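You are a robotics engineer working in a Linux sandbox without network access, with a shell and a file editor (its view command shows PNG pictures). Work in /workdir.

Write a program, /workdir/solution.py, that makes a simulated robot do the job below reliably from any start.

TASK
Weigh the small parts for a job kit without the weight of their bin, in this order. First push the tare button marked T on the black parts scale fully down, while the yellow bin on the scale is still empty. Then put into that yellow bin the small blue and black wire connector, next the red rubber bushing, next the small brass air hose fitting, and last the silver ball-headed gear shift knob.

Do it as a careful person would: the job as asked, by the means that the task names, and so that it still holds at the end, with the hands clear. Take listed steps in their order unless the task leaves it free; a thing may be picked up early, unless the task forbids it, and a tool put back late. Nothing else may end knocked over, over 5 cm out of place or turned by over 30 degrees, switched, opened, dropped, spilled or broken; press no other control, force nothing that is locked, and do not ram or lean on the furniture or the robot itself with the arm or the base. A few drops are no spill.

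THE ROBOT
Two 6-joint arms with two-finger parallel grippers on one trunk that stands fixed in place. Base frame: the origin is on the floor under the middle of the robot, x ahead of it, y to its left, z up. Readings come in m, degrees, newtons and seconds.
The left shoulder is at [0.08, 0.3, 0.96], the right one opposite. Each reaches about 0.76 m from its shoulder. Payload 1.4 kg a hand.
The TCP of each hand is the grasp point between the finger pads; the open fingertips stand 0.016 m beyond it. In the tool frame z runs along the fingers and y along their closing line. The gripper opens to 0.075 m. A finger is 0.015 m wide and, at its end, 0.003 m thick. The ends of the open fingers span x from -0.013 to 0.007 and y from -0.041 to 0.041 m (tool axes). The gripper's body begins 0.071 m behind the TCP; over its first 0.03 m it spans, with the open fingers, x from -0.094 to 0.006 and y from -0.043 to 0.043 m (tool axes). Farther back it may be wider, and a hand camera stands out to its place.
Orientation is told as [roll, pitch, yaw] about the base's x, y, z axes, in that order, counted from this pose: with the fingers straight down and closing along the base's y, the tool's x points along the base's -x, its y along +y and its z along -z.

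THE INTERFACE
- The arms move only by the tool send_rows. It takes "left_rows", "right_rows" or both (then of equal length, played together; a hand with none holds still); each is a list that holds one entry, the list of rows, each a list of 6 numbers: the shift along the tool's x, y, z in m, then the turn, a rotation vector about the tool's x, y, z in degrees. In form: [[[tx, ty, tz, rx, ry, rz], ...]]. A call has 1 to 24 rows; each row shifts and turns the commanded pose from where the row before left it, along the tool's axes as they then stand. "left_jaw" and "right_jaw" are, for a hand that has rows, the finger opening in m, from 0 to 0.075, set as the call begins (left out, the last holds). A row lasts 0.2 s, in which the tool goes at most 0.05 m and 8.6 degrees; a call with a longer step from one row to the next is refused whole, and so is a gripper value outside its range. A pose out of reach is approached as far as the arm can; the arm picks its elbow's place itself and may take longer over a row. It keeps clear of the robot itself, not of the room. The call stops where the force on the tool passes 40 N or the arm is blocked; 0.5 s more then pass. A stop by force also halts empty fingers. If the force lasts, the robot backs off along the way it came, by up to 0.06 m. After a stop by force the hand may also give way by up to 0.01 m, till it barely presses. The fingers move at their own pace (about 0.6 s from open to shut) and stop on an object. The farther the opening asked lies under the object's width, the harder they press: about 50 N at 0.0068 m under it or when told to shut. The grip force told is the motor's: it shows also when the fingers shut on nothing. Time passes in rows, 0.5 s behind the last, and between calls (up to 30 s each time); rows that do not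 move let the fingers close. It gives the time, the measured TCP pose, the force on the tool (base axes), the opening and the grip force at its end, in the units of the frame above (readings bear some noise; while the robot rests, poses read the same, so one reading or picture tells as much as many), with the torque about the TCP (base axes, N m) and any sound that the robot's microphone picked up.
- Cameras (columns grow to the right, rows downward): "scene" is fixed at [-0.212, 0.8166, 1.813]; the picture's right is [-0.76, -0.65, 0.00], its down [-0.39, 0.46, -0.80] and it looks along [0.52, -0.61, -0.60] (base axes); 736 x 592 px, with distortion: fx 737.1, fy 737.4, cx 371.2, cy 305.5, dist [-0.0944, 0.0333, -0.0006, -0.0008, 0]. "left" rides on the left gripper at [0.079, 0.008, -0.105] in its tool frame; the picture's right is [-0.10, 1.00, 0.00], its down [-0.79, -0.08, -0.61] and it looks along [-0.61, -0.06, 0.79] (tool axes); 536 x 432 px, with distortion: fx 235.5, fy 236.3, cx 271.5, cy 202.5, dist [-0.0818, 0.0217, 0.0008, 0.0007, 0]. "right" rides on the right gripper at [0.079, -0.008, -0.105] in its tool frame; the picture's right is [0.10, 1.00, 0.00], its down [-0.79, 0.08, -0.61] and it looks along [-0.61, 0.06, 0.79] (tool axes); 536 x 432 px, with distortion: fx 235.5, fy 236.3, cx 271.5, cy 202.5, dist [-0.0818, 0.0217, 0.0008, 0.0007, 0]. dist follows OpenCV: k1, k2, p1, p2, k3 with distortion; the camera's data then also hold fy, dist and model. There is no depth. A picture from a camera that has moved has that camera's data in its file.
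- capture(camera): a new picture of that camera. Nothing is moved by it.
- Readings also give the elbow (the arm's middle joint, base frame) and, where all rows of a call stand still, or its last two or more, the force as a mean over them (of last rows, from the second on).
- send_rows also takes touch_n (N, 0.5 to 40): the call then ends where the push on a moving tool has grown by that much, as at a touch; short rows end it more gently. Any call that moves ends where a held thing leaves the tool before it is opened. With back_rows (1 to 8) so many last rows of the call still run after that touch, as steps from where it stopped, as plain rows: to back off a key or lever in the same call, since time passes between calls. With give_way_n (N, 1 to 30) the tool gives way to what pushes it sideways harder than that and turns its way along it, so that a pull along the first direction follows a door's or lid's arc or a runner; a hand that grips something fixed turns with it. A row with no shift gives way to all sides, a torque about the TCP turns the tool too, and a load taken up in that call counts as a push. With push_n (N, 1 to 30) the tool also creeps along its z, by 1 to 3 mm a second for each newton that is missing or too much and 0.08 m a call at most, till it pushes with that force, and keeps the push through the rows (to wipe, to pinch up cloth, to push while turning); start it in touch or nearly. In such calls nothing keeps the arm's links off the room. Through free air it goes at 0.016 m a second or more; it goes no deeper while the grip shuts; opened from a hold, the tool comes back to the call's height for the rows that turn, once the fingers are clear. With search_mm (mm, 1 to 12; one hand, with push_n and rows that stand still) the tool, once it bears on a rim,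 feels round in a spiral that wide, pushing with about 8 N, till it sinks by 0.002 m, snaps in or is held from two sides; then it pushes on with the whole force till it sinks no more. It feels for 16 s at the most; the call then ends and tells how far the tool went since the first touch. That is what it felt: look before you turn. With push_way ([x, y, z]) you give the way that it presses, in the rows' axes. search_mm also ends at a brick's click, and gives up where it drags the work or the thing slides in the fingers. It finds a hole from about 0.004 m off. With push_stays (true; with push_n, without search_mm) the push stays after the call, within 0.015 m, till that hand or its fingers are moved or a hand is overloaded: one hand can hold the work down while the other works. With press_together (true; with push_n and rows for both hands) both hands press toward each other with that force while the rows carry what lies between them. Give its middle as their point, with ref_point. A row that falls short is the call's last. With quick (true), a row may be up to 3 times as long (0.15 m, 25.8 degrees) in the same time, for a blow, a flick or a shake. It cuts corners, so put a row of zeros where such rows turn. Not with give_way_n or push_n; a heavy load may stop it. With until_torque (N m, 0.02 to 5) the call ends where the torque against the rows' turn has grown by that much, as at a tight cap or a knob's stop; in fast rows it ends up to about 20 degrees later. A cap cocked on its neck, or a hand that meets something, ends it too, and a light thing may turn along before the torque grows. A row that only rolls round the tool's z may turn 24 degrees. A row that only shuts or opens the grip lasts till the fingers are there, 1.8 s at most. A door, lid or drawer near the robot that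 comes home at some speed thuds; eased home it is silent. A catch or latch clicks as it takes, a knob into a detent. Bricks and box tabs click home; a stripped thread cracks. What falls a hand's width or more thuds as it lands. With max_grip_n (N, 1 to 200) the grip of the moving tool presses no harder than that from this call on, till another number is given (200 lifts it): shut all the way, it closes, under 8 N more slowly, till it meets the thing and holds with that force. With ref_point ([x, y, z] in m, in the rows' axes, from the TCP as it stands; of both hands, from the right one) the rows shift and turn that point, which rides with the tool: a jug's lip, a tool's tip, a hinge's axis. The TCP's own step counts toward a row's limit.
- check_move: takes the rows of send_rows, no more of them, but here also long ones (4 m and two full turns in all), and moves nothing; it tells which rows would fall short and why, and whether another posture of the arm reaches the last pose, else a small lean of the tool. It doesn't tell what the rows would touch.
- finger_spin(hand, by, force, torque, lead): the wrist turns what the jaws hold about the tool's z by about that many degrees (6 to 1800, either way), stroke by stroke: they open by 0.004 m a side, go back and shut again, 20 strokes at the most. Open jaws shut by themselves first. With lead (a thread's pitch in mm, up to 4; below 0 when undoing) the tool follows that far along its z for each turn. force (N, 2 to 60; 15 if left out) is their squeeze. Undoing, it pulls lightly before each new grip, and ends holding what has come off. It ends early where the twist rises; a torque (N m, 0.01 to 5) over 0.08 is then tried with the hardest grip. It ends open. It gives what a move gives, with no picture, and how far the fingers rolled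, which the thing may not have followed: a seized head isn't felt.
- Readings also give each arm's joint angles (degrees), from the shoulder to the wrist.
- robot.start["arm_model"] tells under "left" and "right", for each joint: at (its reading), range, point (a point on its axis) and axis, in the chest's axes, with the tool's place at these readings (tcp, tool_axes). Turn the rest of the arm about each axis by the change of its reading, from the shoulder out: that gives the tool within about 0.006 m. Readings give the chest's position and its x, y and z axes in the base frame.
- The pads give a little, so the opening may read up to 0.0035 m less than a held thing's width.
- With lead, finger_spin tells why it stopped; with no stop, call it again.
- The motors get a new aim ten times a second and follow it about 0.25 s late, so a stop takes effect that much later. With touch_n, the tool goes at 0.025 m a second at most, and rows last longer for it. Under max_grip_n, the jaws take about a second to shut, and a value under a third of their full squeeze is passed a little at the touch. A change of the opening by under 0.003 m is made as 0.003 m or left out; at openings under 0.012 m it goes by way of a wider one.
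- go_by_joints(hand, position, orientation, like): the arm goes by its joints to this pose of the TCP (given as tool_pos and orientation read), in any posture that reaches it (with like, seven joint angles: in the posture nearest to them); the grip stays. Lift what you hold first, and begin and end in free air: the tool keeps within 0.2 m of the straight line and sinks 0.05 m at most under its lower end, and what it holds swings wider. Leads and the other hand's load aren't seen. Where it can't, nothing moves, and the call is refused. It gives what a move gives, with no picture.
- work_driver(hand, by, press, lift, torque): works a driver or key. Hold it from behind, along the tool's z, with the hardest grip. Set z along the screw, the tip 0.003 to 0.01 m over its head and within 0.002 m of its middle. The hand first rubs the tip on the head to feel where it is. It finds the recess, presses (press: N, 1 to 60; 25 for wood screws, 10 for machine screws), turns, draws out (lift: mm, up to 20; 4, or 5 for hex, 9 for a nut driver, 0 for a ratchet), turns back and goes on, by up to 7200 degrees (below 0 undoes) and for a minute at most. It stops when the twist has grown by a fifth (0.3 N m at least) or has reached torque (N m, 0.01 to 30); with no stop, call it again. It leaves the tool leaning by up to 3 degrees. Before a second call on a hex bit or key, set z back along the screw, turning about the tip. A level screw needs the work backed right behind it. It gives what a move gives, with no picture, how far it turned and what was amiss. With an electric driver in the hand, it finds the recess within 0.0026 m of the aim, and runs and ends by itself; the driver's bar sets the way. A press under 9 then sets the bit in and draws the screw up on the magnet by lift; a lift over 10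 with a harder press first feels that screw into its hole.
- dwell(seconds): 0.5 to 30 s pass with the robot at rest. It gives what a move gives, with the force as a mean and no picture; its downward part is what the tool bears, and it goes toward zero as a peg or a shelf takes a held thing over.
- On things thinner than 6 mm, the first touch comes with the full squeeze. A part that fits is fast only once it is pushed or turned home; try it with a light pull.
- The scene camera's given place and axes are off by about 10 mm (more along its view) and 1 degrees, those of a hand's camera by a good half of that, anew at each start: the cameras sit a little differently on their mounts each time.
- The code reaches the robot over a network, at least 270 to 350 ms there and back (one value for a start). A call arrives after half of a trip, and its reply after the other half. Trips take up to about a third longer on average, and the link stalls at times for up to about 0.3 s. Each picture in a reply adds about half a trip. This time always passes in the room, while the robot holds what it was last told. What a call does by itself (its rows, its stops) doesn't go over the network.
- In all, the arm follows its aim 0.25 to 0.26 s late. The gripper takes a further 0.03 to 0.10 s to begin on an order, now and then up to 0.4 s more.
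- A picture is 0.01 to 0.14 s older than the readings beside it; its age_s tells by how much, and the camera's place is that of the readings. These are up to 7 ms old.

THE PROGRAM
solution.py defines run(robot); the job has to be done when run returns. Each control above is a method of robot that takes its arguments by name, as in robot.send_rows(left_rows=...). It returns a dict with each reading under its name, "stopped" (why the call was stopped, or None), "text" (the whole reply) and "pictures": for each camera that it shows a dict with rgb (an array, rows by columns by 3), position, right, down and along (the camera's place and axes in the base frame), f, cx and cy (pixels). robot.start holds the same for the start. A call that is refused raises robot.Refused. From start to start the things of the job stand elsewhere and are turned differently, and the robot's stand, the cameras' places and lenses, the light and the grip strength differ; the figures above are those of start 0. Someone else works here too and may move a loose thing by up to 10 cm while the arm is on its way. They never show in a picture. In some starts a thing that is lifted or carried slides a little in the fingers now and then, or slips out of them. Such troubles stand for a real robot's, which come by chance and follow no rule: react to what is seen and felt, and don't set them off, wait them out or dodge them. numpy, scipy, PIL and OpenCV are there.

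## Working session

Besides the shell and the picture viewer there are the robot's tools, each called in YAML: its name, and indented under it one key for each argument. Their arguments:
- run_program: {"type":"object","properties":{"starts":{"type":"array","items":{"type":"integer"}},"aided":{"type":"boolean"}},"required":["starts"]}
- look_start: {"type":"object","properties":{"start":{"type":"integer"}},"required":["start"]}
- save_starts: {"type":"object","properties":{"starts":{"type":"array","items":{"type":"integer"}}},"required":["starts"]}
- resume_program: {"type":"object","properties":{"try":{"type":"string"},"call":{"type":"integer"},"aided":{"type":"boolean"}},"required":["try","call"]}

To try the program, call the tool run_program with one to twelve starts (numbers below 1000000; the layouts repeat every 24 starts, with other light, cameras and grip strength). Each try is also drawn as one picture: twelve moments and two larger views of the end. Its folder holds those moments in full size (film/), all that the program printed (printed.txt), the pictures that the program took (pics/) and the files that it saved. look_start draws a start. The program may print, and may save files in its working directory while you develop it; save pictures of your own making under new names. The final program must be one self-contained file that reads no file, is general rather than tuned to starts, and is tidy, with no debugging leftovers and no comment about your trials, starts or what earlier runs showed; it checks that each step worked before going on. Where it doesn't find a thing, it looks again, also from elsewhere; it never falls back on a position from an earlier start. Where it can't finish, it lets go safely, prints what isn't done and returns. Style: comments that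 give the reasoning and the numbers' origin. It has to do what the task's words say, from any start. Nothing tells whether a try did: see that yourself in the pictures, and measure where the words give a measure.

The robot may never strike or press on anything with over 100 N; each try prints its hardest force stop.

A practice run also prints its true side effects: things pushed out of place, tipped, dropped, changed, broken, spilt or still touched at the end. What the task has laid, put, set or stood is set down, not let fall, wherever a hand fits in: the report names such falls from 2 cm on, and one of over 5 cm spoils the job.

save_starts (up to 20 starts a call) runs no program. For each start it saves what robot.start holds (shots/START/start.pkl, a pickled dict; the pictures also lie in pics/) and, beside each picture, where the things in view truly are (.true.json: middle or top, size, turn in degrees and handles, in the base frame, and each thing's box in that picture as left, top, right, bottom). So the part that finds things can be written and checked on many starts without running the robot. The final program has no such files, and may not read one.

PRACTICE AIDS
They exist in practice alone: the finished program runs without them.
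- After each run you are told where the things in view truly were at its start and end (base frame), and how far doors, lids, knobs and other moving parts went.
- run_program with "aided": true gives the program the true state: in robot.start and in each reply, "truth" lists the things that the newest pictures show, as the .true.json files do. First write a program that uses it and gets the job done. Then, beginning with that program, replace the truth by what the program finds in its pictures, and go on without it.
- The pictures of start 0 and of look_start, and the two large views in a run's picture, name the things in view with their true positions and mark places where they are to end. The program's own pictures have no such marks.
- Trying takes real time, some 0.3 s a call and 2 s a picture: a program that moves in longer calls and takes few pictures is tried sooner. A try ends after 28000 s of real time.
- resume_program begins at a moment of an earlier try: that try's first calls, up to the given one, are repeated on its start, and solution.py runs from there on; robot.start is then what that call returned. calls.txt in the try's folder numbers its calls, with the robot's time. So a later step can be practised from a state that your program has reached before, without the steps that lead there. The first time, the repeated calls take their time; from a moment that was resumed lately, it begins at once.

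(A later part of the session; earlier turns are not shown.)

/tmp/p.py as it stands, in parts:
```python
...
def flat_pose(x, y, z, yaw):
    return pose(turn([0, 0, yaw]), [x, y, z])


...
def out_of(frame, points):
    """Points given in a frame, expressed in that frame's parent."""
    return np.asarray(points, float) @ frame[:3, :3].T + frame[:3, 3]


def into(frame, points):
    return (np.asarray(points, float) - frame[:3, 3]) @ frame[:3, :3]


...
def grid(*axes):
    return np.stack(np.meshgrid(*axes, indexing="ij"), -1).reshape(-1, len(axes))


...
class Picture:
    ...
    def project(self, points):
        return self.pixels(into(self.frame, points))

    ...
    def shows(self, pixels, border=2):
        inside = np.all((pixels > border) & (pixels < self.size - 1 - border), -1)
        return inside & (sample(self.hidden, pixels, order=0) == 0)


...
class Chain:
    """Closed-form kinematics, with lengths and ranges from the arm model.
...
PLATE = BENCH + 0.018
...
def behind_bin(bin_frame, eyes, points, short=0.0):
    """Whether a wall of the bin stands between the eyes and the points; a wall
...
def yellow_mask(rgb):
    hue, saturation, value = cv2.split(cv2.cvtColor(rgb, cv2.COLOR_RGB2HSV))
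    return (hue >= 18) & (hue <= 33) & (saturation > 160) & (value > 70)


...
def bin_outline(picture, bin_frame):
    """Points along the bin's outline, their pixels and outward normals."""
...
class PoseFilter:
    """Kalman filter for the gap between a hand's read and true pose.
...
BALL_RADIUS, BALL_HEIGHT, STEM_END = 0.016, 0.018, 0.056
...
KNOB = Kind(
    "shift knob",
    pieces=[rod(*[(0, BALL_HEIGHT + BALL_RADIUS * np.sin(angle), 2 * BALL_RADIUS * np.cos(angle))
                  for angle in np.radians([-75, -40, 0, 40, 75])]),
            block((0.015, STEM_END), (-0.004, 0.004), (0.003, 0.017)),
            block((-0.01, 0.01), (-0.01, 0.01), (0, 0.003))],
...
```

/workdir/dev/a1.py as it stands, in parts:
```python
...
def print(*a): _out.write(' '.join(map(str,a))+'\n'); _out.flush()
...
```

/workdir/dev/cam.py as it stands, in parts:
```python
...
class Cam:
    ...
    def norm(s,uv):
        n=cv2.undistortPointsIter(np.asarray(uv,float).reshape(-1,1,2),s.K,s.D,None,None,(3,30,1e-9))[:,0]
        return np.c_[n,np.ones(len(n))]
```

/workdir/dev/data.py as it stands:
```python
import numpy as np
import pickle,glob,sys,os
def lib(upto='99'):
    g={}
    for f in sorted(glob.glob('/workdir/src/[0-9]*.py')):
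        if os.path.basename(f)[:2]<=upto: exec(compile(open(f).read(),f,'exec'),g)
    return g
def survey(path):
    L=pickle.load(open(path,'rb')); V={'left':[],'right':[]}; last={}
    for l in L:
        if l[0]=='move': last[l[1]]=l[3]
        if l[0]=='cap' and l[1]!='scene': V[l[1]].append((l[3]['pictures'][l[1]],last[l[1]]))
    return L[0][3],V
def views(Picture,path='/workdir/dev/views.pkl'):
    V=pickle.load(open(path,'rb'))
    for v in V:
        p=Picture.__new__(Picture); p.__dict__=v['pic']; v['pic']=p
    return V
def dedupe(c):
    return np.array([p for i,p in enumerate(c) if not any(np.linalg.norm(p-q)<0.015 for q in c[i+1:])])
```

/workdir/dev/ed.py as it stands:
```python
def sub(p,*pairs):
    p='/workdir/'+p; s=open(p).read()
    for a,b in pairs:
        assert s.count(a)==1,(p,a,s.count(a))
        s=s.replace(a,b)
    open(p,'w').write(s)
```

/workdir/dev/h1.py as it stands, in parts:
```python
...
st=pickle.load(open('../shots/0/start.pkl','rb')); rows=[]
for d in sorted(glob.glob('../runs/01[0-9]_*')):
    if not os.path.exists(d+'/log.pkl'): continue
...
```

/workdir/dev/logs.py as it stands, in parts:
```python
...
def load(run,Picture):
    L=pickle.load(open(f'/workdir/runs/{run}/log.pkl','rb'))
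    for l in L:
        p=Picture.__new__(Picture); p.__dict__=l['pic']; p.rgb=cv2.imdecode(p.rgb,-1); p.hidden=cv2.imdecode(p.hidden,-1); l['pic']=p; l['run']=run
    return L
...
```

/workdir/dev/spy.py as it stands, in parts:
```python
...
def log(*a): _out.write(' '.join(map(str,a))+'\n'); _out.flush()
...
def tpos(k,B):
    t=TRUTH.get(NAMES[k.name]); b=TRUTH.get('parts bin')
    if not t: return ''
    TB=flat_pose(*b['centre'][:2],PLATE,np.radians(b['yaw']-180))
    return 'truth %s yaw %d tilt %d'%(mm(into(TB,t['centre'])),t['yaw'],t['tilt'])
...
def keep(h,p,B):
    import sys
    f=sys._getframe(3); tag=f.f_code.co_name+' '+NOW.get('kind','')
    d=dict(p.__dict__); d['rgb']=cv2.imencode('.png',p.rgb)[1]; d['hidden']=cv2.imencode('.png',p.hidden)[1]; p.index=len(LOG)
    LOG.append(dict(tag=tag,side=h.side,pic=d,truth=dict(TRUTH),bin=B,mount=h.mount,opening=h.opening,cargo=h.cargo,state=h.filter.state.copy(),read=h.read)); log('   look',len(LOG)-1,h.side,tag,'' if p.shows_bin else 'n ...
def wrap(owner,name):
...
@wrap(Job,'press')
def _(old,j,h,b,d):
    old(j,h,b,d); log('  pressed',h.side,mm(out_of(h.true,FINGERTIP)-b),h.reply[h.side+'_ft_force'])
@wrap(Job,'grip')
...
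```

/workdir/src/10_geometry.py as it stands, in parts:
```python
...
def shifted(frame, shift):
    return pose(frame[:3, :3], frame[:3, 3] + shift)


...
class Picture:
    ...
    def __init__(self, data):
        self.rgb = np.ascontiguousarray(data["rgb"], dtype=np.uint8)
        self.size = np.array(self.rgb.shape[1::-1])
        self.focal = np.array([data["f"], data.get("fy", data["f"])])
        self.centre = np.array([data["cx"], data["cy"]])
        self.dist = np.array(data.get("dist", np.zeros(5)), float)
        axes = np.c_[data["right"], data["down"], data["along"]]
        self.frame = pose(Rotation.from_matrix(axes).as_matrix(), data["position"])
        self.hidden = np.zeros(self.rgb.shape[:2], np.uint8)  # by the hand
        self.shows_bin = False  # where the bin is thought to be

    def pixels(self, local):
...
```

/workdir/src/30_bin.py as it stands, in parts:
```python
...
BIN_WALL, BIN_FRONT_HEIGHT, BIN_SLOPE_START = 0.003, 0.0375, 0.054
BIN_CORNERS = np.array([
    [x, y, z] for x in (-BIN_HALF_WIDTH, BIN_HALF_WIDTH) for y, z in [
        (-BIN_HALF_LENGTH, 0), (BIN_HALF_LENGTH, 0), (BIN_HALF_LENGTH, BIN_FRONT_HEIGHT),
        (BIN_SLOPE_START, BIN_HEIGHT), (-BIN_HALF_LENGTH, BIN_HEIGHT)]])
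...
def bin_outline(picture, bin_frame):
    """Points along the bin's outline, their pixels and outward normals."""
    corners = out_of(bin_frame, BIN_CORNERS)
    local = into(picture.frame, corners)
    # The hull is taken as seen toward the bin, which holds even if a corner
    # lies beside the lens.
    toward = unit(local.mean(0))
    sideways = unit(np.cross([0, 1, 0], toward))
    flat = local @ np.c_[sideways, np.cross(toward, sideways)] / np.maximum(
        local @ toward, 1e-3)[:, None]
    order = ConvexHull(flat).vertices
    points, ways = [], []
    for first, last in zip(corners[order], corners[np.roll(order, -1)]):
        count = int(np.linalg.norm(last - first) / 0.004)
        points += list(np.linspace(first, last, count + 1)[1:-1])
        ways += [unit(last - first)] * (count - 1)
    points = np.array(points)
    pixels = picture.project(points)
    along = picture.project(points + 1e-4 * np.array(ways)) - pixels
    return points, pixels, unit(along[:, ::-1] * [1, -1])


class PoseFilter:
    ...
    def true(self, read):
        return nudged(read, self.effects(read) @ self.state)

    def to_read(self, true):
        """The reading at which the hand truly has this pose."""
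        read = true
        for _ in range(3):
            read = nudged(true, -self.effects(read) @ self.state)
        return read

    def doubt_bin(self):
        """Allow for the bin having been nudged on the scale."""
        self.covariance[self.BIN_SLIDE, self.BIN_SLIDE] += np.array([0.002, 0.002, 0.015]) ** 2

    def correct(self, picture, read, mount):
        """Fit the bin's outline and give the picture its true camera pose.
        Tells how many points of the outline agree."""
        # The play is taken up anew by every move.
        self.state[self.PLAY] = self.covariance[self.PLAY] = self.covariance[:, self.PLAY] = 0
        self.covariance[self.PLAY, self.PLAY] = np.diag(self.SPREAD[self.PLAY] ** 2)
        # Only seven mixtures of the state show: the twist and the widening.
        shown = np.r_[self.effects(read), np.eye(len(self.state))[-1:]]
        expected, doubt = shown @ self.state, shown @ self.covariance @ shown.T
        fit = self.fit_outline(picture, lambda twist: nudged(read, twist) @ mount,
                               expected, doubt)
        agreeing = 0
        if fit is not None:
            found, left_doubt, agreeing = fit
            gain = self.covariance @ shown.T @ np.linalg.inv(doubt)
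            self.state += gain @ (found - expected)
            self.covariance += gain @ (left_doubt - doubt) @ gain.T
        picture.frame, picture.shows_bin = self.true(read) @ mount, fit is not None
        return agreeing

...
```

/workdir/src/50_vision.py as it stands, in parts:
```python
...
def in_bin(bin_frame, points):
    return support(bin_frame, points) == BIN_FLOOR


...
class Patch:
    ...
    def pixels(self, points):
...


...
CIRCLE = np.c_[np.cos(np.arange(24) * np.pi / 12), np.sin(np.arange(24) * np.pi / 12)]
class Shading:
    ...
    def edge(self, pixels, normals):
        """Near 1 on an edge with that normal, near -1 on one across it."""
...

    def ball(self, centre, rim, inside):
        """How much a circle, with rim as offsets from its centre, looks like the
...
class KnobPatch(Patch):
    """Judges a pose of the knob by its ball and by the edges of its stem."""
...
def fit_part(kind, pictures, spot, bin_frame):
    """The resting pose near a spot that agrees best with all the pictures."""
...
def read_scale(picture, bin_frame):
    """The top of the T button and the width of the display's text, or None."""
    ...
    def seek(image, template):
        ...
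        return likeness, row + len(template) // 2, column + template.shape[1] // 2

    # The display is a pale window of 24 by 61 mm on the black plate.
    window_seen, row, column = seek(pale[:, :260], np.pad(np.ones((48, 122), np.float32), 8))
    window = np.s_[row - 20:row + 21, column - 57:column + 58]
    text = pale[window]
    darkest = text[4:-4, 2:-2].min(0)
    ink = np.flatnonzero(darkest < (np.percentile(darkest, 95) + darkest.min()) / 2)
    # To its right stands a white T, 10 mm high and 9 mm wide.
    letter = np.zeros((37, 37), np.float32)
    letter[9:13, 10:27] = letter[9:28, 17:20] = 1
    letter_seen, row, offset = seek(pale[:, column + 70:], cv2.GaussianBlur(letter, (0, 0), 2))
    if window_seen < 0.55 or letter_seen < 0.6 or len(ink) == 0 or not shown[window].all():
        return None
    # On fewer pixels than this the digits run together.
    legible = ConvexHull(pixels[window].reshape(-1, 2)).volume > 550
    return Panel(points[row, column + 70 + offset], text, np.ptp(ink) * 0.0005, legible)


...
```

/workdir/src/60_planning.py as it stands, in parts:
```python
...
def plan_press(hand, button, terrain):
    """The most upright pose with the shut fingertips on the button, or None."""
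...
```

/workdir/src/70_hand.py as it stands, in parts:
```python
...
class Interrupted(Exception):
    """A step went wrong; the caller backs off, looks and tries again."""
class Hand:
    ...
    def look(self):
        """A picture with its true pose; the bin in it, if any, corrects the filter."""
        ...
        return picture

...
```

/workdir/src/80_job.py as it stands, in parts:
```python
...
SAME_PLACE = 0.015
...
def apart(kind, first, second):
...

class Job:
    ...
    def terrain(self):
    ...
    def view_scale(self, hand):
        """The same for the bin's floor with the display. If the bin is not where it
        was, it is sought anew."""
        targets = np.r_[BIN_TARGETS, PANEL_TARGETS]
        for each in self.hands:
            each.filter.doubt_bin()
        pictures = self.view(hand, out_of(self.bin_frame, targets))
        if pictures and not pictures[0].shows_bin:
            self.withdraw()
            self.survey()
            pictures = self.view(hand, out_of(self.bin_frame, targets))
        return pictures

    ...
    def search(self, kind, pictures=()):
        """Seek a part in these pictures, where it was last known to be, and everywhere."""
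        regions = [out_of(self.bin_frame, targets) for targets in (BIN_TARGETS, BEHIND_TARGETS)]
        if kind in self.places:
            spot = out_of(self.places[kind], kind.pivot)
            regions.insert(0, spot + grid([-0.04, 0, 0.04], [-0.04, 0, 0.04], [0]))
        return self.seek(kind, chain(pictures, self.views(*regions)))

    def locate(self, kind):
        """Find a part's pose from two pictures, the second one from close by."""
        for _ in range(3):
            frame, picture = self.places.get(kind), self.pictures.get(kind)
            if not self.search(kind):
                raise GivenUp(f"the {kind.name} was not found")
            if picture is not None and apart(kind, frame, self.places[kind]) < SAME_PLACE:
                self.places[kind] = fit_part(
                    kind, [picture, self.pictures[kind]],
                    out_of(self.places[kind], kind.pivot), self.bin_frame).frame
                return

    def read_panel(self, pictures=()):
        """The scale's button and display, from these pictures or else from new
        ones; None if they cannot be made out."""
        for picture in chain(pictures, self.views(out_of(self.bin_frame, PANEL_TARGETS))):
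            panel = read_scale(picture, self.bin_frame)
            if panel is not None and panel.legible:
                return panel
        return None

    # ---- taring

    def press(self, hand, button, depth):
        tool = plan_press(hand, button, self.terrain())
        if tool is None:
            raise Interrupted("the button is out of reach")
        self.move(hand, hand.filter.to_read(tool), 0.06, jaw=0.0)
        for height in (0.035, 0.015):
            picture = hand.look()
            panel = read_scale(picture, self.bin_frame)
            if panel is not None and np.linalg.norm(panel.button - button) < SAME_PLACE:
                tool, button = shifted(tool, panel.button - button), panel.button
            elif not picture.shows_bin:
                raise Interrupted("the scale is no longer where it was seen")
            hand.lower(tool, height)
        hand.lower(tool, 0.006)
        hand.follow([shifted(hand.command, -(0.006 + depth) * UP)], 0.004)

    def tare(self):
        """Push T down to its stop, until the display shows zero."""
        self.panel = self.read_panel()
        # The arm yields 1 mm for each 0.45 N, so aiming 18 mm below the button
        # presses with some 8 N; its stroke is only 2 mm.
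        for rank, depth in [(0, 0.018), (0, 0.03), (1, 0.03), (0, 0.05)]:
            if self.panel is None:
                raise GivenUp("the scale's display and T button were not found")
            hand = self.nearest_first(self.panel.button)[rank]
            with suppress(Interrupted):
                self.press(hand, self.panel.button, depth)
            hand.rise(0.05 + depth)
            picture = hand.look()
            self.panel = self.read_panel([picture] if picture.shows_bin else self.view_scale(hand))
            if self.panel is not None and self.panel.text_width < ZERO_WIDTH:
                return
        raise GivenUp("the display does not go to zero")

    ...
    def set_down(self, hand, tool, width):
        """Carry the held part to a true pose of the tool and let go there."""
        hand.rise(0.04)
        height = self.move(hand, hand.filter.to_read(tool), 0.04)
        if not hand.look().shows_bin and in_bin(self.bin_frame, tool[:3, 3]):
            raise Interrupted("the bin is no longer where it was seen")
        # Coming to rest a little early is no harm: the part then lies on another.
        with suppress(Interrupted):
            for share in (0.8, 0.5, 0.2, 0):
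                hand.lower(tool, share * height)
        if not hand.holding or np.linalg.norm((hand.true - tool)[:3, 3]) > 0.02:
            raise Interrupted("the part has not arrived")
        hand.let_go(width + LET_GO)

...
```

View /workdir/pics/a.png

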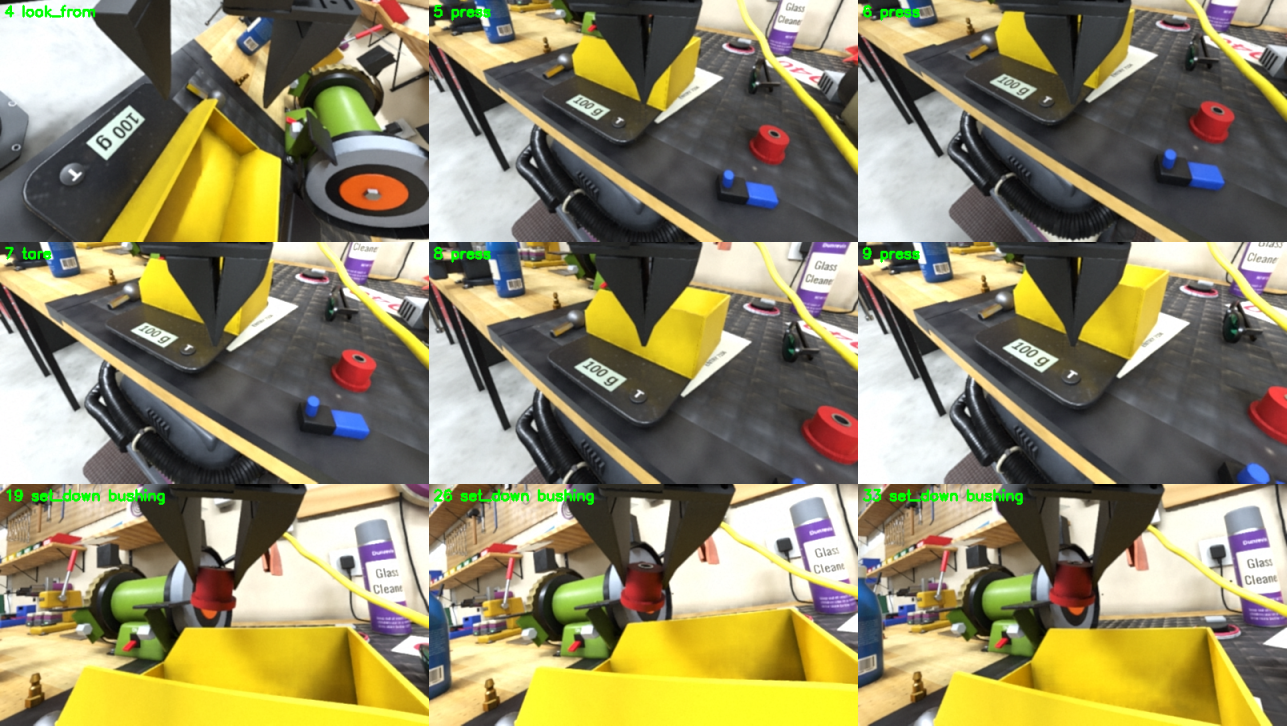

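```bash
cd /workdir; grep -v "match\|seek" runs/015_start52/out.txt | sed -n '1,28p' | cut -c1-110; cd dev; cat logs.py; cat > b1.py <<'E'
from data import *; globals().update(lib('70'))
from logs import load
L=load(sys.argv[1],Picture); ims=[]
for i in eval(sys.argv[2]):
    q=L[i]; p=q['pic']; m=yellow_mask(p.rgb); im=p.rgb.copy(); im[~m]//=3
    pts,px,n=bin_outline(p,q['bin']); 
    for a,s in zip(px,p.shows(px,4)): cv2.circle(im,a.round().astype(int).tolist(),1,(255,0,0) if s else (0,0,255),-1)
    ims.append(im[::-1,::-1]); print(i,p.shows(px,4).sum())
cv2.imwrite('../pics/a.png',np.hstack(ims)[...,::-1])
E
python b1.py 015_start52 "[5,19,26]"
```

```text
mount 1.00
mount 0.99
bin ([601, -15], np.float64(-2.8)) [0.598, -0.01, 0.986]
   look 4 right look_from  
   panel ([-122, -101, 3], 47, True)
   look 5 right press  
   panel ([-104, -55, 3], 47, True)
   look 6 right press  
   panel ([-104, -55, 3], 46, True)
  pressed right [7, 5, -14] [8.7, 4.3, 5.8]
   look 7 right tare  
   panel ([-107, -57, 3], 46, True)
   look 8 right press  
   panel ([-109, -57, 3], 46, True)
   look 9 right press  
   panel ([-109, -57, 3], 46, True)
  pressed right [-1, 1, -1] [2.2, 0.4, 13.3]
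   look 10 right tare  
   panel ([-110, -57, 3], 28, True)
LOCATE wire connector clock 63.8
   look 11 right look_from connector 
  located [-104, -201, -2] yaw 111 tilt 0 truth [-104, -201, -1] yaw 112 tilt 0
  plan price 4.2 w8 open32 right h21 t12 r-6 room17 cpu 14
   look 12 right grip connector 
   aim 0.84 [-1, 0, -1]
   look 13 right grip connector 
   aim 0.84 [0, 0, 0]
   lower 0 err [-1, 0, 0] [0, 0, 0] lag [0, -1, -3]
from data import *
import cv2,numpy as np
def load(run,Picture):
    L=pickle.load(open(f'/workdir/runs/{run}/log.pkl','rb'))
    for l in L:
        p=Picture.__new__(Picture); p.__dict__=l['pic']; p.rgb=cv2.imdecode(p.rgb,-1); p.hidden=cv2.imdecode(p.hidden,-1); l['pic']=p; l['run']=run
    return L
if __name__=='__main__':
    from mont import mont
    L=load(sys.argv[1],lib('10')['Picture']); ims=[]
    for k in eval(sys.argv[2]):
        im=np.ascontiguousarray(L[k]['pic'].rgb[::-1,::-1,::-1][130:]); cv2.putText(im,'%d %s'%(k,L[k]['tag']),(5,20),0,0.6,(0,255,0),2); ims.append(im)
    mont(ims,int(sys.argv[3]) if len(sys.argv)>3 else 3,'/workdir/pics/a.png',float(sys.argv[4]) if len(sys.argv)>4 else 1)
5 106
19 93
26 91
```

View /workdir/pics/a.png

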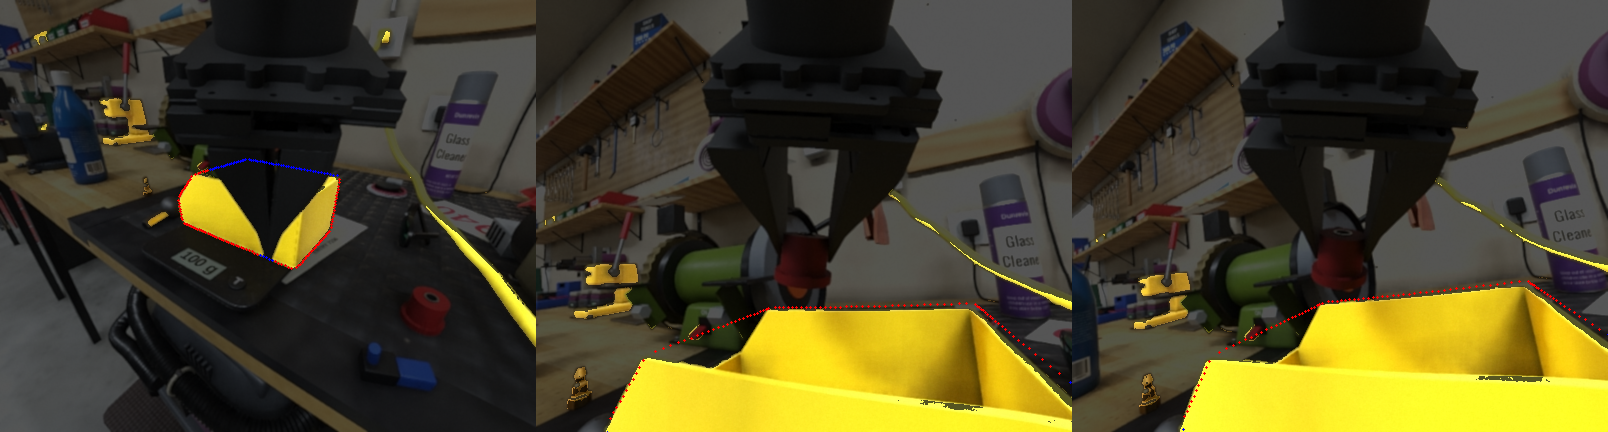

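```bash
cd /workdir/dev; python b1.py 015_start52 "[3,4,18]"; cat > b2.py <<'E'
from data import *; globals().update(lib('70'))
from logs import load
L=load(sys.argv[1],Picture); np.set_printoptions(precision=1,suppress=True,linewidth=200)
for i,q in enumerate(L[:int(sys.argv[2])]):
    if q['side']!=sys.argv[3]: continue
    s=q['state']/PoseFilter.SPREAD; print(i,q['tag'][:12].ljust(12),q['pic'].shows_bin,'chi2 %.0f'%(s[6:]@s[6:]),s[6:])
E
python b2.py 015_start52 22 right
```

```text
3 165
4 101
18 92
2 seek         True chi2 3 [-0.2 -0.2  0.1  0.5  0.2 -0.6 -0.1  0.   0.   0.2 -0.4 -0.2 -0.9  0.1 -0.6  0.   0.1  0.1 -0.1  0.  -0.7  0.2]
3 seek         True chi2 3 [-0.2 -0.2  0.1  0.5  0.2 -0.6 -0.1  0.   0.   0.2 -0.4 -0.2 -0.9  0.1 -0.6  0.   0.1  0.1 -0.1  0.  -0.7  0.2]
4 look_from    True chi2 8 [-0.3  0.1 -0.1  0.6  0.9 -0.9  1.1 -0.   0.   0.4 -1.3 -0.1 -0.7 -0.2 -0.5  0.4  0.2  0.3 -0.2  0.3 -0.8 -0.9]
5 press        True chi2 9 [-0.4  0.1 -0.   0.7  1.1 -1.   1.   0.1 -0.   0.8 -1.5 -0.1 -0.5 -0.4 -0.5  0.3  0.   0.6 -0.4  0.4 -0.9 -0.4]
6 press        True chi2 9 [-0.4  0.1 -0.   0.7  1.2 -1.   0.9  0.1 -0.   0.8 -1.5 -0.1 -0.5 -0.4 -0.5  0.3  0.   0.6 -0.4  0.4 -0.9 -0.3]
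7 tare         True chi2 10 [-0.5  0.1  0.2  0.6  1.2 -1.   0.9  0.2 -0.   0.9 -1.6 -0.1 -0.5 -0.5 -0.5  0.3 -0.   0.8 -0.6  0.5 -1.  -0.1]
8 press        True chi2 12 [-0.5  0.3  0.   0.5  1.4 -1.   0.8  0.2  0.1  1.3 -1.7 -0.6 -0.2 -0.6 -0.5  0.2 -0.1  0.7 -0.7  0.2 -1.   0.3]
9 press        True chi2 13 [-0.5  0.3  0.   0.6  1.5 -1.1  0.8  0.2  0.1  1.4 -1.8 -0.7 -0.1 -0.6 -0.5  0.2 -0.1  0.7 -0.8  0.2 -1.1  0.5]
10 tare         True chi2 14 [-0.6  0.3  0.2  0.5  1.6 -1.1  0.8  0.2  0.2  1.4 -1.8 -0.9 -0.  -0.6 -0.5  0.2 -0.2  0.8 -0.8  0.2 -1.1  0.5]
11 look_from co True chi2 14 [-0.8  0.4 -0.1  0.8  1.8 -1.1  0.9  0.   0.   0.6 -1.2 -0.5 -0.  -0.8 -0.9  0.1 -0.4  0.8 -0.4  0.3 -1.5  0.7]
12 grip connect True chi2 15 [-0.8  0.4 -0.1  0.8  1.8 -1.2  0.9  0.   0.   0.6 -1.2 -0.5  0.  -0.8 -1.   0.1 -0.4  0.8 -0.3  0.3 -1.5  0.8]
13 grip connect True chi2 15 [-0.8  0.4 -0.1  0.8  1.8 -1.2  0.9  0.   0.   0.6 -1.1 -0.5  0.  -0.8 -1.   0.1 -0.4  0.8 -0.4  0.3 -1.6  0.8]
14 set_down con True chi2 16 [-1.   0.3 -0.1  0.7  2.2 -1.2  0.8  0.   0.2  0.2 -1.1 -0.3  0.2 -0.6 -1.1  0.  -0.5  0.6 -0.2  0.4 -1.7  1. ]
15 look_from co True chi2 17 [-1.   0.2 -0.2  0.7  2.1 -1.2  0.9 -0.   0.2  0.1 -0.8 -0.6  0.1 -0.5 -1.2 -0.  -0.7  0.5 -0.2  0.3 -1.9  1.1]
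16 look_from bu True chi2 16 [-1.   0.2 -0.2  0.7  2.1 -1.2  1.   0.   0.1  0.  -0.9 -0.7  0.1 -0.5 -1.2 -0.  -0.6  0.4 -0.1  0.2 -1.8  1.1]
17 grip bushing True chi2 16 [-1.   0.1 -0.2  0.7  2.1 -1.2  1.  -0.1  0.1  0.1 -0.8 -0.8  0.1 -0.5 -1.2 -0.  -0.6  0.4 -0.1  0.2 -1.8  1.1]
18 grip bushing True chi2 17 [-1.   0.1 -0.3  0.8  2.1 -1.2  1.1 -0.2  0.1  0.1 -0.8 -0.7  0.1 -0.5 -1.2 -0.  -0.6  0.4 -0.2  0.2 -1.8  1.2]
19 set_down bus False chi2 17 [-1.   0.1 -0.3  0.8  2.1 -1.2  1.1 -0.2  0.1  0.1 -0.8 -0.7  0.1 -0.5 -1.2 -0.  -0.6  0.4 -0.2  0.2 -1.8  1.2]
20 set_down bus True chi2 17 [-1.   0.1 -0.3  0.8  2.1 -1.2  1.2 -0.3  0.   0.2 -0.7 -0.7  0.1 -0.5 -1.2 -0.1 -0.6  0.4 -0.2  0.2 -1.8  1.2]
21 look_from bu True chi2 18 [-1.   0.1 -0.3  0.8  2.1 -1.2  1.2 -0.3  0.   0.2 -0.7 -0.8  0.1 -0.5 -1.2 -0.1 -0.7  0.4 -0.2  0.2 -1.9  1.3]
```

View /workdir/pics/a.png

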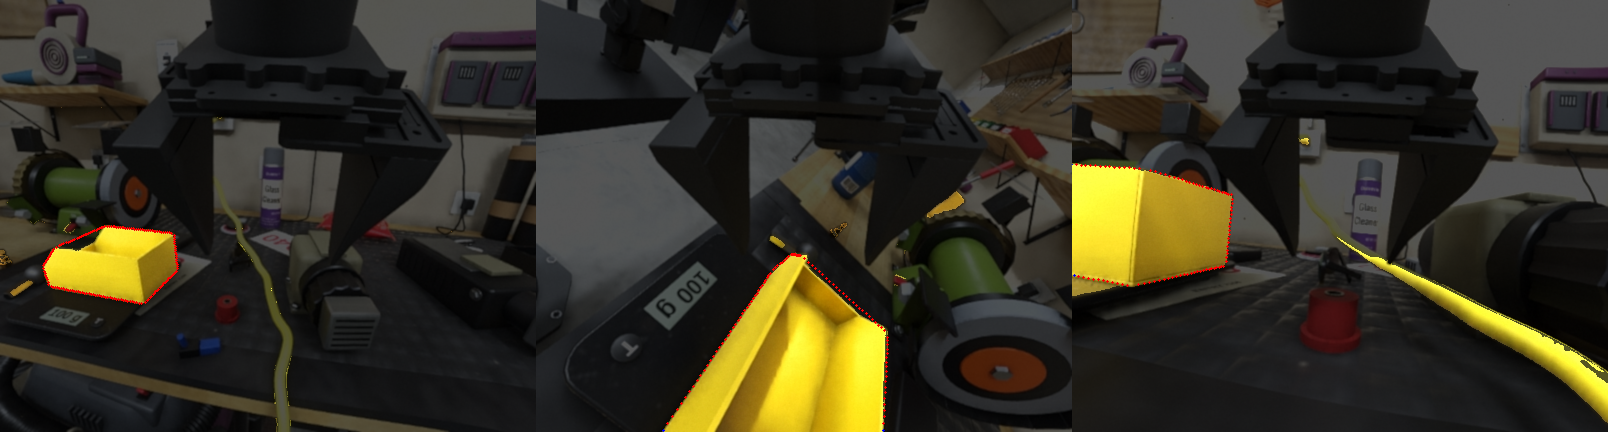

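```bash
cd /workdir/dev; cat > b3.py <<'E'
# replay the pose filter and panel reading over logged runs
from data import *; globals().update(lib('70'))
from logs import load
import glob,collections,os
st=pickle.load(open('../shots/0/start.pkl','rb')); cnt=collections.Counter(); P=[]
for pat in sys.argv[1:]:
  for d in sorted(glob.glob('../runs/'+pat)):
    run=os.path.basename(d); L=load(run,Picture); F={}
    for i,q in enumerate(L):
        p=q['pic']; s=q['side']; tag=q['tag'].split()[0]
        if s not in F: F[s]=PoseFilter(Chain(st,s),q['bin'])
        g=PoseFilter(F[s].chain,q['bin']); g.state=q['state']; read=g.to_read(p.frame@np.linalg.inv(q['mount'])) if tag=='seek' else q['read']
        was=getattr(p,'shows_bin',True)
        if i and 'set_down' in L[i-1]['tag']: [f.doubt_bin() for f in F.values()]
        n=F[s].correct(p,read,q['mount']); cnt[tag,bool(was),p.shows_bin]+=1
        if not p.shows_bin and tag!='grip': print(run,i,q['tag'],'nobin',p.shows(bin_outline(p,q['bin'])[1],4).sum())
        if tag!='seek':
            r=read_scale(p,q['bin'])
            if r is not None:
                b=into(q['bin'],r.button)[:2]*1000; P.append(b)
                if np.hypot(*(b-[-104,-55]))>8: print(run,i,q['tag'],'button',b.round())
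print(sorted(cnt.items())); print(len(P),np.median(P,0),np.std(P,0))
E
python - <<'E'
from ed import sub
sub('src/30_bin.py',("""    for first, last in zip(corners[order], corners[np.roll(order, -1)]):
        count = int(np.linalg.norm(last - first) / 0.004)
""","""    for ends in np.c_[order, np.roll(order, -1)]:
        # No edge joins the tops of the two slopes; the bin is open there.
        if np.all(BIN_CORNERS[ends, 1] == BIN_SLOPE_START):
            continue
        first, last = corners[ends]
        count = int(np.linalg.norm(last - first) / 0.004)
"""))
sub('src/50_vision.py',("""    # To its right stands a white T, 10 mm high and 9 mm wide.
""","""    # The white T, 10 mm high and 9 mm wide, stands 55 mm to the right of the
    # window's middle, and is sought within 6 mm of there.
"""),
("""    letter_seen, row, offset = seek(pale[:, column + 70:], cv2.GaussianBlur(letter, (0, 0), 2))
""","""    near = np.s_[row - 30:row + 31, column + 80:column + 141]
    letter_seen, row, column = seek(pale[near], cv2.GaussianBlur(letter, (0, 0), 2))
"""),
("points[row, column + 70 + offset]","points[near][row, column]"))
E
time python b3.py '015_*' '014_*' '012_*' '011_*'
```

```text
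015_start50 30 look_from knob button [-121.  -45.]
015_start52 34 set_down bushing nobin 0
012_start36 26 set_down knob nobin 21
012_start65 29 look_from knob nobin 79
012_start65 32 set_down knob nobin 92
012_start65 33 set_down knob nobin 35
012_start65 34 look_from knob button [-95. -36.]
012_start65 40 look_from knob button [-95. -37.]
[(('grip', False, False), 20), (('grip', False, True), 10), (('grip', True, False), 6), (('grip', True, True), 250), (('look_from', False, False), 1), (('look_from', True, True), 263), (('press', True, True), 68), (('seek', True, True), 128), (('set_down', False, False), 3), (('set_down', False, True), 6), (('set_down', True, False), 1), (('set_down', True, True), 131), (('tare', True, True), 34), (('view', True, True), 78)]
329 [-104.5  -55. ] [1.68172065 1.91493583]
real	0m45.149s
user	0m45.008s
sys	0m0.469s
```

```bash
cd /workdir/dev; python - <<'E'
from ed import sub
sub('src/10_geometry.py',("        self.shows_bin = False  # where the bin is thought to be\n","        self.lacks_bin = False  # whether it should show the bin but does not\n"))
sub('src/30_bin.py',("""        picture.frame, picture.shows_bin = self.true(read) @ mount, fit is not None
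""","""        picture.frame = self.true(read) @ mount
        # From right over the bin, too little of its outline may show to tell.
        in_view = picture.shows(bin_outline(picture, self.bin_frame)[1], 4)
        picture.lacks_bin = fit is None and in_view.sum() > 40
"""))
sub('src/80_job.py',("if pictures and not pictures[0].shows_bin:","if pictures and pictures[0].lacks_bin:"),
("""            panel = read_scale(picture, self.bin_frame)
            if panel is not None and np.linalg.norm(panel.button - button) < SAME_PLACE:
                tool, button = shifted(tool, panel.button - button), panel.button
            elif not picture.shows_bin:
                raise Interrupted("the scale is no longer where it was seen")
""","""            panel = read_scale(picture, self.bin_frame)
            if panel is not None:
                tool, button = shifted(tool, panel.button - button), panel.button
            if np.linalg.norm(button - planned) > SAME_PLACE or picture.lacks_bin:
                raise Interrupted("the button is no longer where it was seen")
"""),
("""    def press(self, hand, button, depth):
        tool = plan_press(hand, button, self.terrain())
""","""    def press(self, hand, depth):
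        \"\"\"Aim the shut fingertips at a point so deep below the top of the button.\"\"\"
        planned = button = self.panel.button
        tool = plan_press(hand, button, self.terrain())
"""),
("self.press(hand, self.panel.button, depth)","self.press(hand, depth)"),
("[picture] if picture.shows_bin else self.view_scale(hand)","self.view_scale(hand) if picture.lacks_bin else [picture]"),
("if not hand.look().shows_bin and in_bin","if hand.look().lacks_bin and in_bin"))
E
sed -i "s/'' if p.shows_bin else 'nobin'/'nobin' if p.lacks_bin else ''/" spy.py; sed -i "s/def _(old,j,h,b,d):/def _(old,j,h,d):/; s/old(j,h,b,d); log('  pressed',h.side,mm(out_of(h.true,FINGERTIP)-b)/old(j,h,d); log('  pressed',h.side,mm(out_of(h.true,FINGERTIP)-j.panel.button)/" spy.py
sed -i "s/p.shows_bin\]+=1/not p.lacks_bin]+=1/; s/if not p.shows_bin and/if p.lacks_bin and/" b3.py; grep -n shows_bin ../src/*.py
sed -n '/GRIP FAILED/,/plan price/p' ../runs/015_start50/out.txt | cut -c1-120; python logs.py 015_start50 "[25,26,27,28]" 2 1.2
```

```text
  GRIP FAILED the part is no longer where it was seen
LOCATE shift knob clock 240.2
   look 25 left look_from knob 
     ft knob match 0.87 credit 0.19 [-80, 178, -1] yaw -91 tilt 0
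     ft knob match 0.57 credit -0.11 [114, 45, -1] yaw 125 tilt 0
     ft knob match 0.56 credit -0.12 [198, 153, -1] yaw -80 tilt 0
  seek shift knob [-80, 178, -1] yaw -91 tilt 0 pic 25 truth [-69, 215, -1] yaw 64 tilt 0
   look 26 left look_from knob 
     ft knob match 0.91 credit 0.40 [-70, 216, -1] yaw 63 tilt 0
     ft knob match 0.53 credit -0.15 [144, 46, -2] yaw 60 tilt 80
     ft knob match 0.52 credit -0.16 [187, 196, -1] yaw 6 tilt 0
  seek shift knob [-70, 216, -1] yaw 63 tilt 0 pic 26 truth [-69, 215, -1] yaw 64 tilt 0
  located [-80, 178, -1] yaw -93 tilt 0 truth [-69, 215, -1] yaw 64 tilt 0
  plan price 4.6 w32 open56 left h26 t43 r-1 room51 cpu 5
```

View /workdir/pics/a.png

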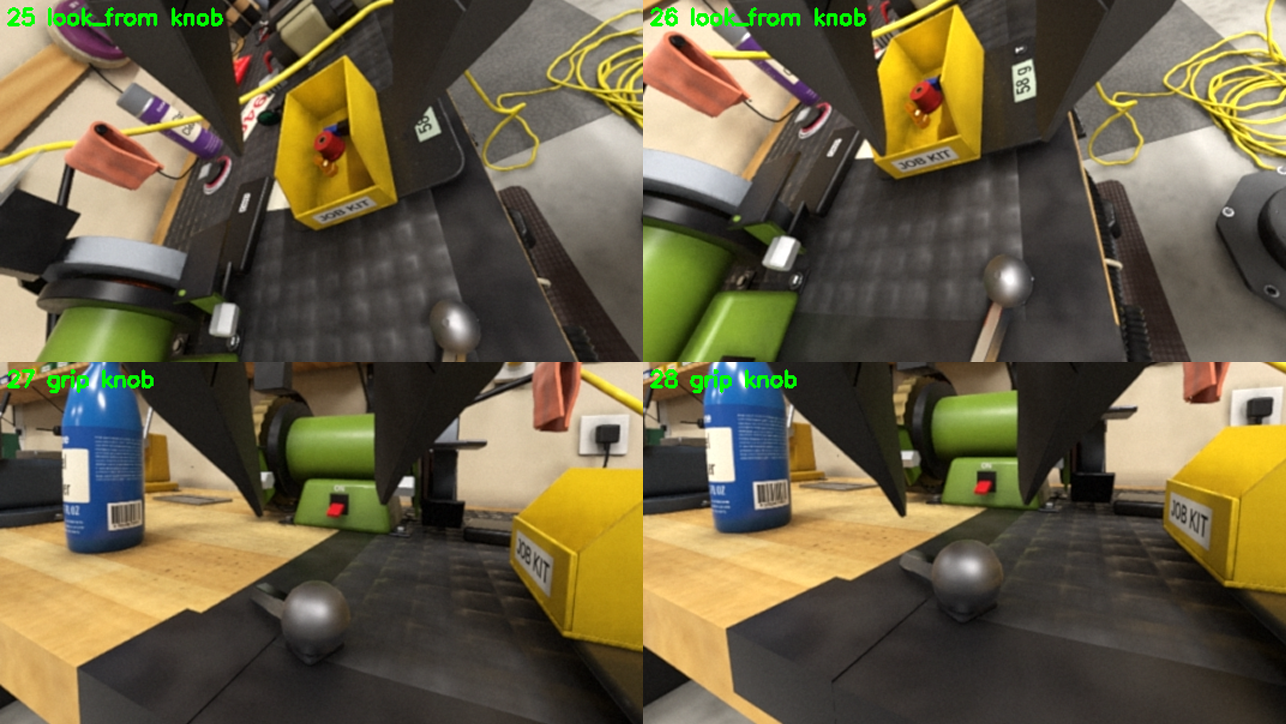

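```bash
cd /workdir/dev; cat > k1.py <<'E'
# knob yaw errors, single pictures and pairs, for stem-score variants
from data import *; G=lib('70'); globals().update(G)
from logs import load
import glob,os
def variant(mix):
    def match(self, frame):
        centre, radius = self.pixels(out_of(frame, KNOB.pivot)), BALL_RADIUS * 1000
        sp=self.pixels(out_of(frame, KNOB.pieces[1])); corners = cv2.convexHull(sp.astype(np.float32))[:, 0]
        sides = np.roll(corners, -1, 0) - corners
        points = corners + np.linspace(0.05, 0.95, 8)[:, None, None] * sides
        weight = np.linalg.norm(sides, axis=1) * (np.linalg.norm(points - centre, axis=2) > radius + 2)
        stem = self.shading.edge(points, sides[:, ::-1] * [1, -1])
        left = sides @ (corners.mean(0)-centre) > 0
        h=[(stem*weight)[:,m].sum()/(weight[:,m].sum()+100) for m in (left,~left)]
        return 0.8 * self.shading.ball(centre, radius * CIRCLE, self.inside) + 0.4*((1-mix)*np.mean(h)+mix*min(h))
    return match
cases=[]
for d in sorted(glob.glob('../runs/01[0-9]_*')):
    run=os.path.basename(d)
    if not os.path.exists(d+'/log.pkl') or run.startswith('013'): continue
    for i,q in enumerate(load(run,Picture)):
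        t=q['truth'].get('shift knob'); b=q['truth'].get('parts bin')
        if not t or not b or q['tag'].split()[0] not in('seek','view','look_from') or t['tilt']>10: continue
        if q['tag'].split()[0]!='seek' and 'knob' not in q['tag']: continue
        TB=flat_pose(*b['centre'][:2],PLATE,np.radians(b['yaw']-180)); yaw=np.radians(t['yaw']); c=np.array(t['centre'])-.02*np.array([np.cos(yaw),np.sin(yaw),0])
        spot=out_of(q['bin'],into(TB,c)); p=q['pic']
        if in_bin(q['bin'],spot) or not p.shows(p.project(spot[None]),8)[0] or behind_bin(q['bin'],p.frame[:3,3],spot) or np.linalg.norm(p.frame[:3,3]-spot)>.5: continue
        cases.append((run,i,q['tag'].split()[0],p,spot,q['bin'],t['yaw']))
print(len(cases))
for mix in eval(sys.argv[1]):
    KnobPatch.match=variant(mix); bad=[]; M=[]
    for run,i,tag,p,spot,B,yaw in cases:
        s=fit_part(KNOB,[p],spot,B); e=(np.degrees(np.arctan2(s.frame[1,0],s.frame[0,0]))-yaw+180)%360-180; M.append(s.match)
        if abs(e)>20: bad.append('%s:%d%s'%(run[-2:],i,tag[0]))
    print(mix,'match p5 %.2f med %.2f'%tuple(np.percentile(M,[5,50])),len(bad),bad)
E
time python k1.py "[0,0.6,1]"
```

```text
116
0 match p5 0.77 med 0.90 4 ['33:1s', '41:25v', '65:29l', '50:25l']
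0.6 match p5 0.76 med 0.89 5 ['41:25v', '65:29l', '43:0s', '50:25l', '57:1s']
1 match p5 0.76 med 0.88 6 ['33:1s', '41:25v', '65:29l', '43:0s', '50:25l', '57:1s']
real	1m38.463s
user	1m38.139s
sys	0m0.204s
```

```bash
cd /workdir/dev; python - <<'E'
from ed import sub
sub('src/80_job.py',("""            spot = out_of(self.places[kind], kind.pivot)
            regions.insert(0, spot + grid([-0.04, 0, 0.04], [-0.04, 0, 0.04], [0]))
""","""            steps = max(0.04, abs(kind.body - kind.pivot).max()) * np.arange(-1, 2)
            regions.insert(0, out_of(self.places[kind], kind.pivot) + grid(steps, steps, [0]))
"""),
("""            if picture is not None and apart(kind, frame, self.places[kind]) < SAME_PLACE:
                self.places[kind] = fit_part(
                    kind, [picture, self.pictures[kind]],
                    out_of(self.places[kind], kind.pivot), self.bin_frame).frame
                return
""","""            if picture is None or apart(kind, frame, self.places[kind]) > SAME_PLACE:
                continue
            # A picture that cuts the part off would favour a pose that it shows whole.
            if picture.shows(picture.project(out_of(self.places[kind], kind.body))).all():
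                self.places[kind] = fit_part(
                    kind, [picture, self.pictures[kind]],
                    out_of(self.places[kind], kind.pivot), self.bin_frame).frame
            return
"""))
E
for s in 48 56 57; do echo == $s; grep -v "match\|^   look\|panel" ../runs/015_start$s/out.txt | grep -B5 -A5 "GRIP FAILED" | cut -c1-118; done; echo; grep -A12 "LOCATE rubber" ../runs/015_start56/out.txt | grep "plan\|located"; grep "set down" ../runs/015_start56/out.txt
```

```text
== 48
  seek shift knob [-23, 152, -1] yaw 98 tilt 0 pic 23 truth [-24, 152, -1] yaw 102 tilt 0
  located [-25, 152, -1] yaw 103 tilt 0 truth [-24, 152, -1] yaw 102 tilt 0
  plan price 3.8 w32 open56 left h-29 t39 r2 room44 cpu 7
   aim 0.91 [0, -1, 1]
   aim 0.15 [0, -1, 1]
  GRIP FAILED the part is no longer where it was seen
LOCATE shift knob clock 260.1
  seek shift knob [43, 158, -2] yaw 93 tilt 80 pic 26 truth [47, 159, -1] yaw 80 tilt 0
  seek shift knob [47, 158, -1] yaw 81 tilt 0 pic 27 truth [47, 159, -1] yaw 80 tilt 0
  located [47, 158, -1] yaw 80 tilt 0 truth [47, 159, -1] yaw 80 tilt 0
  plan price 6.3 w32 open56 left h-12 t56 r17 room52 cpu 5
== 56
  seek shift knob [-10, 144, -1] yaw 45 tilt 0 pic 23 truth [-10, 143, -1] yaw 46 tilt 0
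  located [-9, 143, -1] yaw 45 tilt 0 truth [-10, 143, -1] yaw 46 tilt 0
  plan price 5.2 w32 open56 left h-13 t38 r-1 room22 cpu 5
   aim 0.93 [0, 0, 1]
   aim 0.12 [-1, 2, -2]
  GRIP FAILED the part is no longer where it was seen
LOCATE shift knob clock 249.7
  seek shift knob [-56, 183, -1] yaw 59 tilt 0 pic 26 truth [-57, 182, -1] yaw 64 tilt 0
  seek shift knob [-57, 182, -1] yaw 63 tilt 0 pic 27 truth [-57, 182, -1] yaw 64 tilt 0
  located [-57, 183, -1] yaw 63 tilt 0 truth [-57, 182, -1] yaw 64 tilt 0
  plan price 4.6 w32 open56 left h21 t48 r5 room51 cpu 5
== 57
  seek wire connector [-79, -189, -2] yaw -163 tilt 0 pic 8 truth [-79, -188, -1] yaw -167 tilt 0
  located [-79, -189, -2] yaw -165 tilt 0 truth [-79, -188, -1] yaw -167 tilt 0
  plan price 11.2 w8 open20 right h-19 t60 r-3 room57 cpu 6
  plan price 10.3 w8 open32 left h-48 t61 r8 room8 cpu 3
   aim 0.74 [8, 3, 8]
  GRIP FAILED the part is no longer where it was seen
LOCATE wire connector clock 78.6
  seek wire connector [-79, -189, -2] yaw -163 tilt 0 pic 10 truth [-79, -188, -1] yaw -167 tilt 0
  located [-79, -189, -2] yaw -163 tilt 0 truth [-79, -188, -1] yaw -167 tilt 0
  plan price 10.4 w8 open32 right h-33 t39 r2 room40 cpu 6
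  plan price 11.6 w8 open32 left h-43 t61 r-15 room7 cpu 3

  located [8, -230, -5] yaw -74 tilt 0 truth [9, -230, -5] yaw -54 tilt 0
  plan price 9.9 w33 open57 right h-15 t45 r2 room24 cpu 2
  plan None cpu 0
  set down left h-62 t71 r-50 room5 [15, -36, 32] yaw 170 tilt 46 fall 17
  set down right h23 t57 r12 room4 [10, -6, 40] yaw -41 tilt 14 fall 24
  set down left h-16 t54 r-25 room13 [27, 38, 25] yaw -86 tilt 19 fall 10
  set down left h-28 t50 r-36 room15 [9, 51, 32] yaw 37 tilt 32 fall 14
```

```bash
cd /workdir; cat src/[0-9]*.py dev/spy.py > solution.py; python -c "import solution"; rm -f out.txt; cat > dev/sum.sh <<'E'
#!/bin/bash
cd /workdir; for d in runs/$1_*; do echo "== $d $(grep -h "NEAR\|!!\|FAILED\|nobin\|Trace" $d/out.txt | grep -v "grip .* nobin" | cut -c1-70 | uniq | tr -s ' \n' ' ' | cut -c1-400) presses $(grep -c pressed $d/out.txt) falls $(grep 'set down' $d/out.txt | awk '{print $NF}' | tr '\n' ' ') $(tail -1 $d/out.txt)"; cat $d/printed.txt; done
E
chmod +x dev/sum.sh
```

```text
(no output)
```

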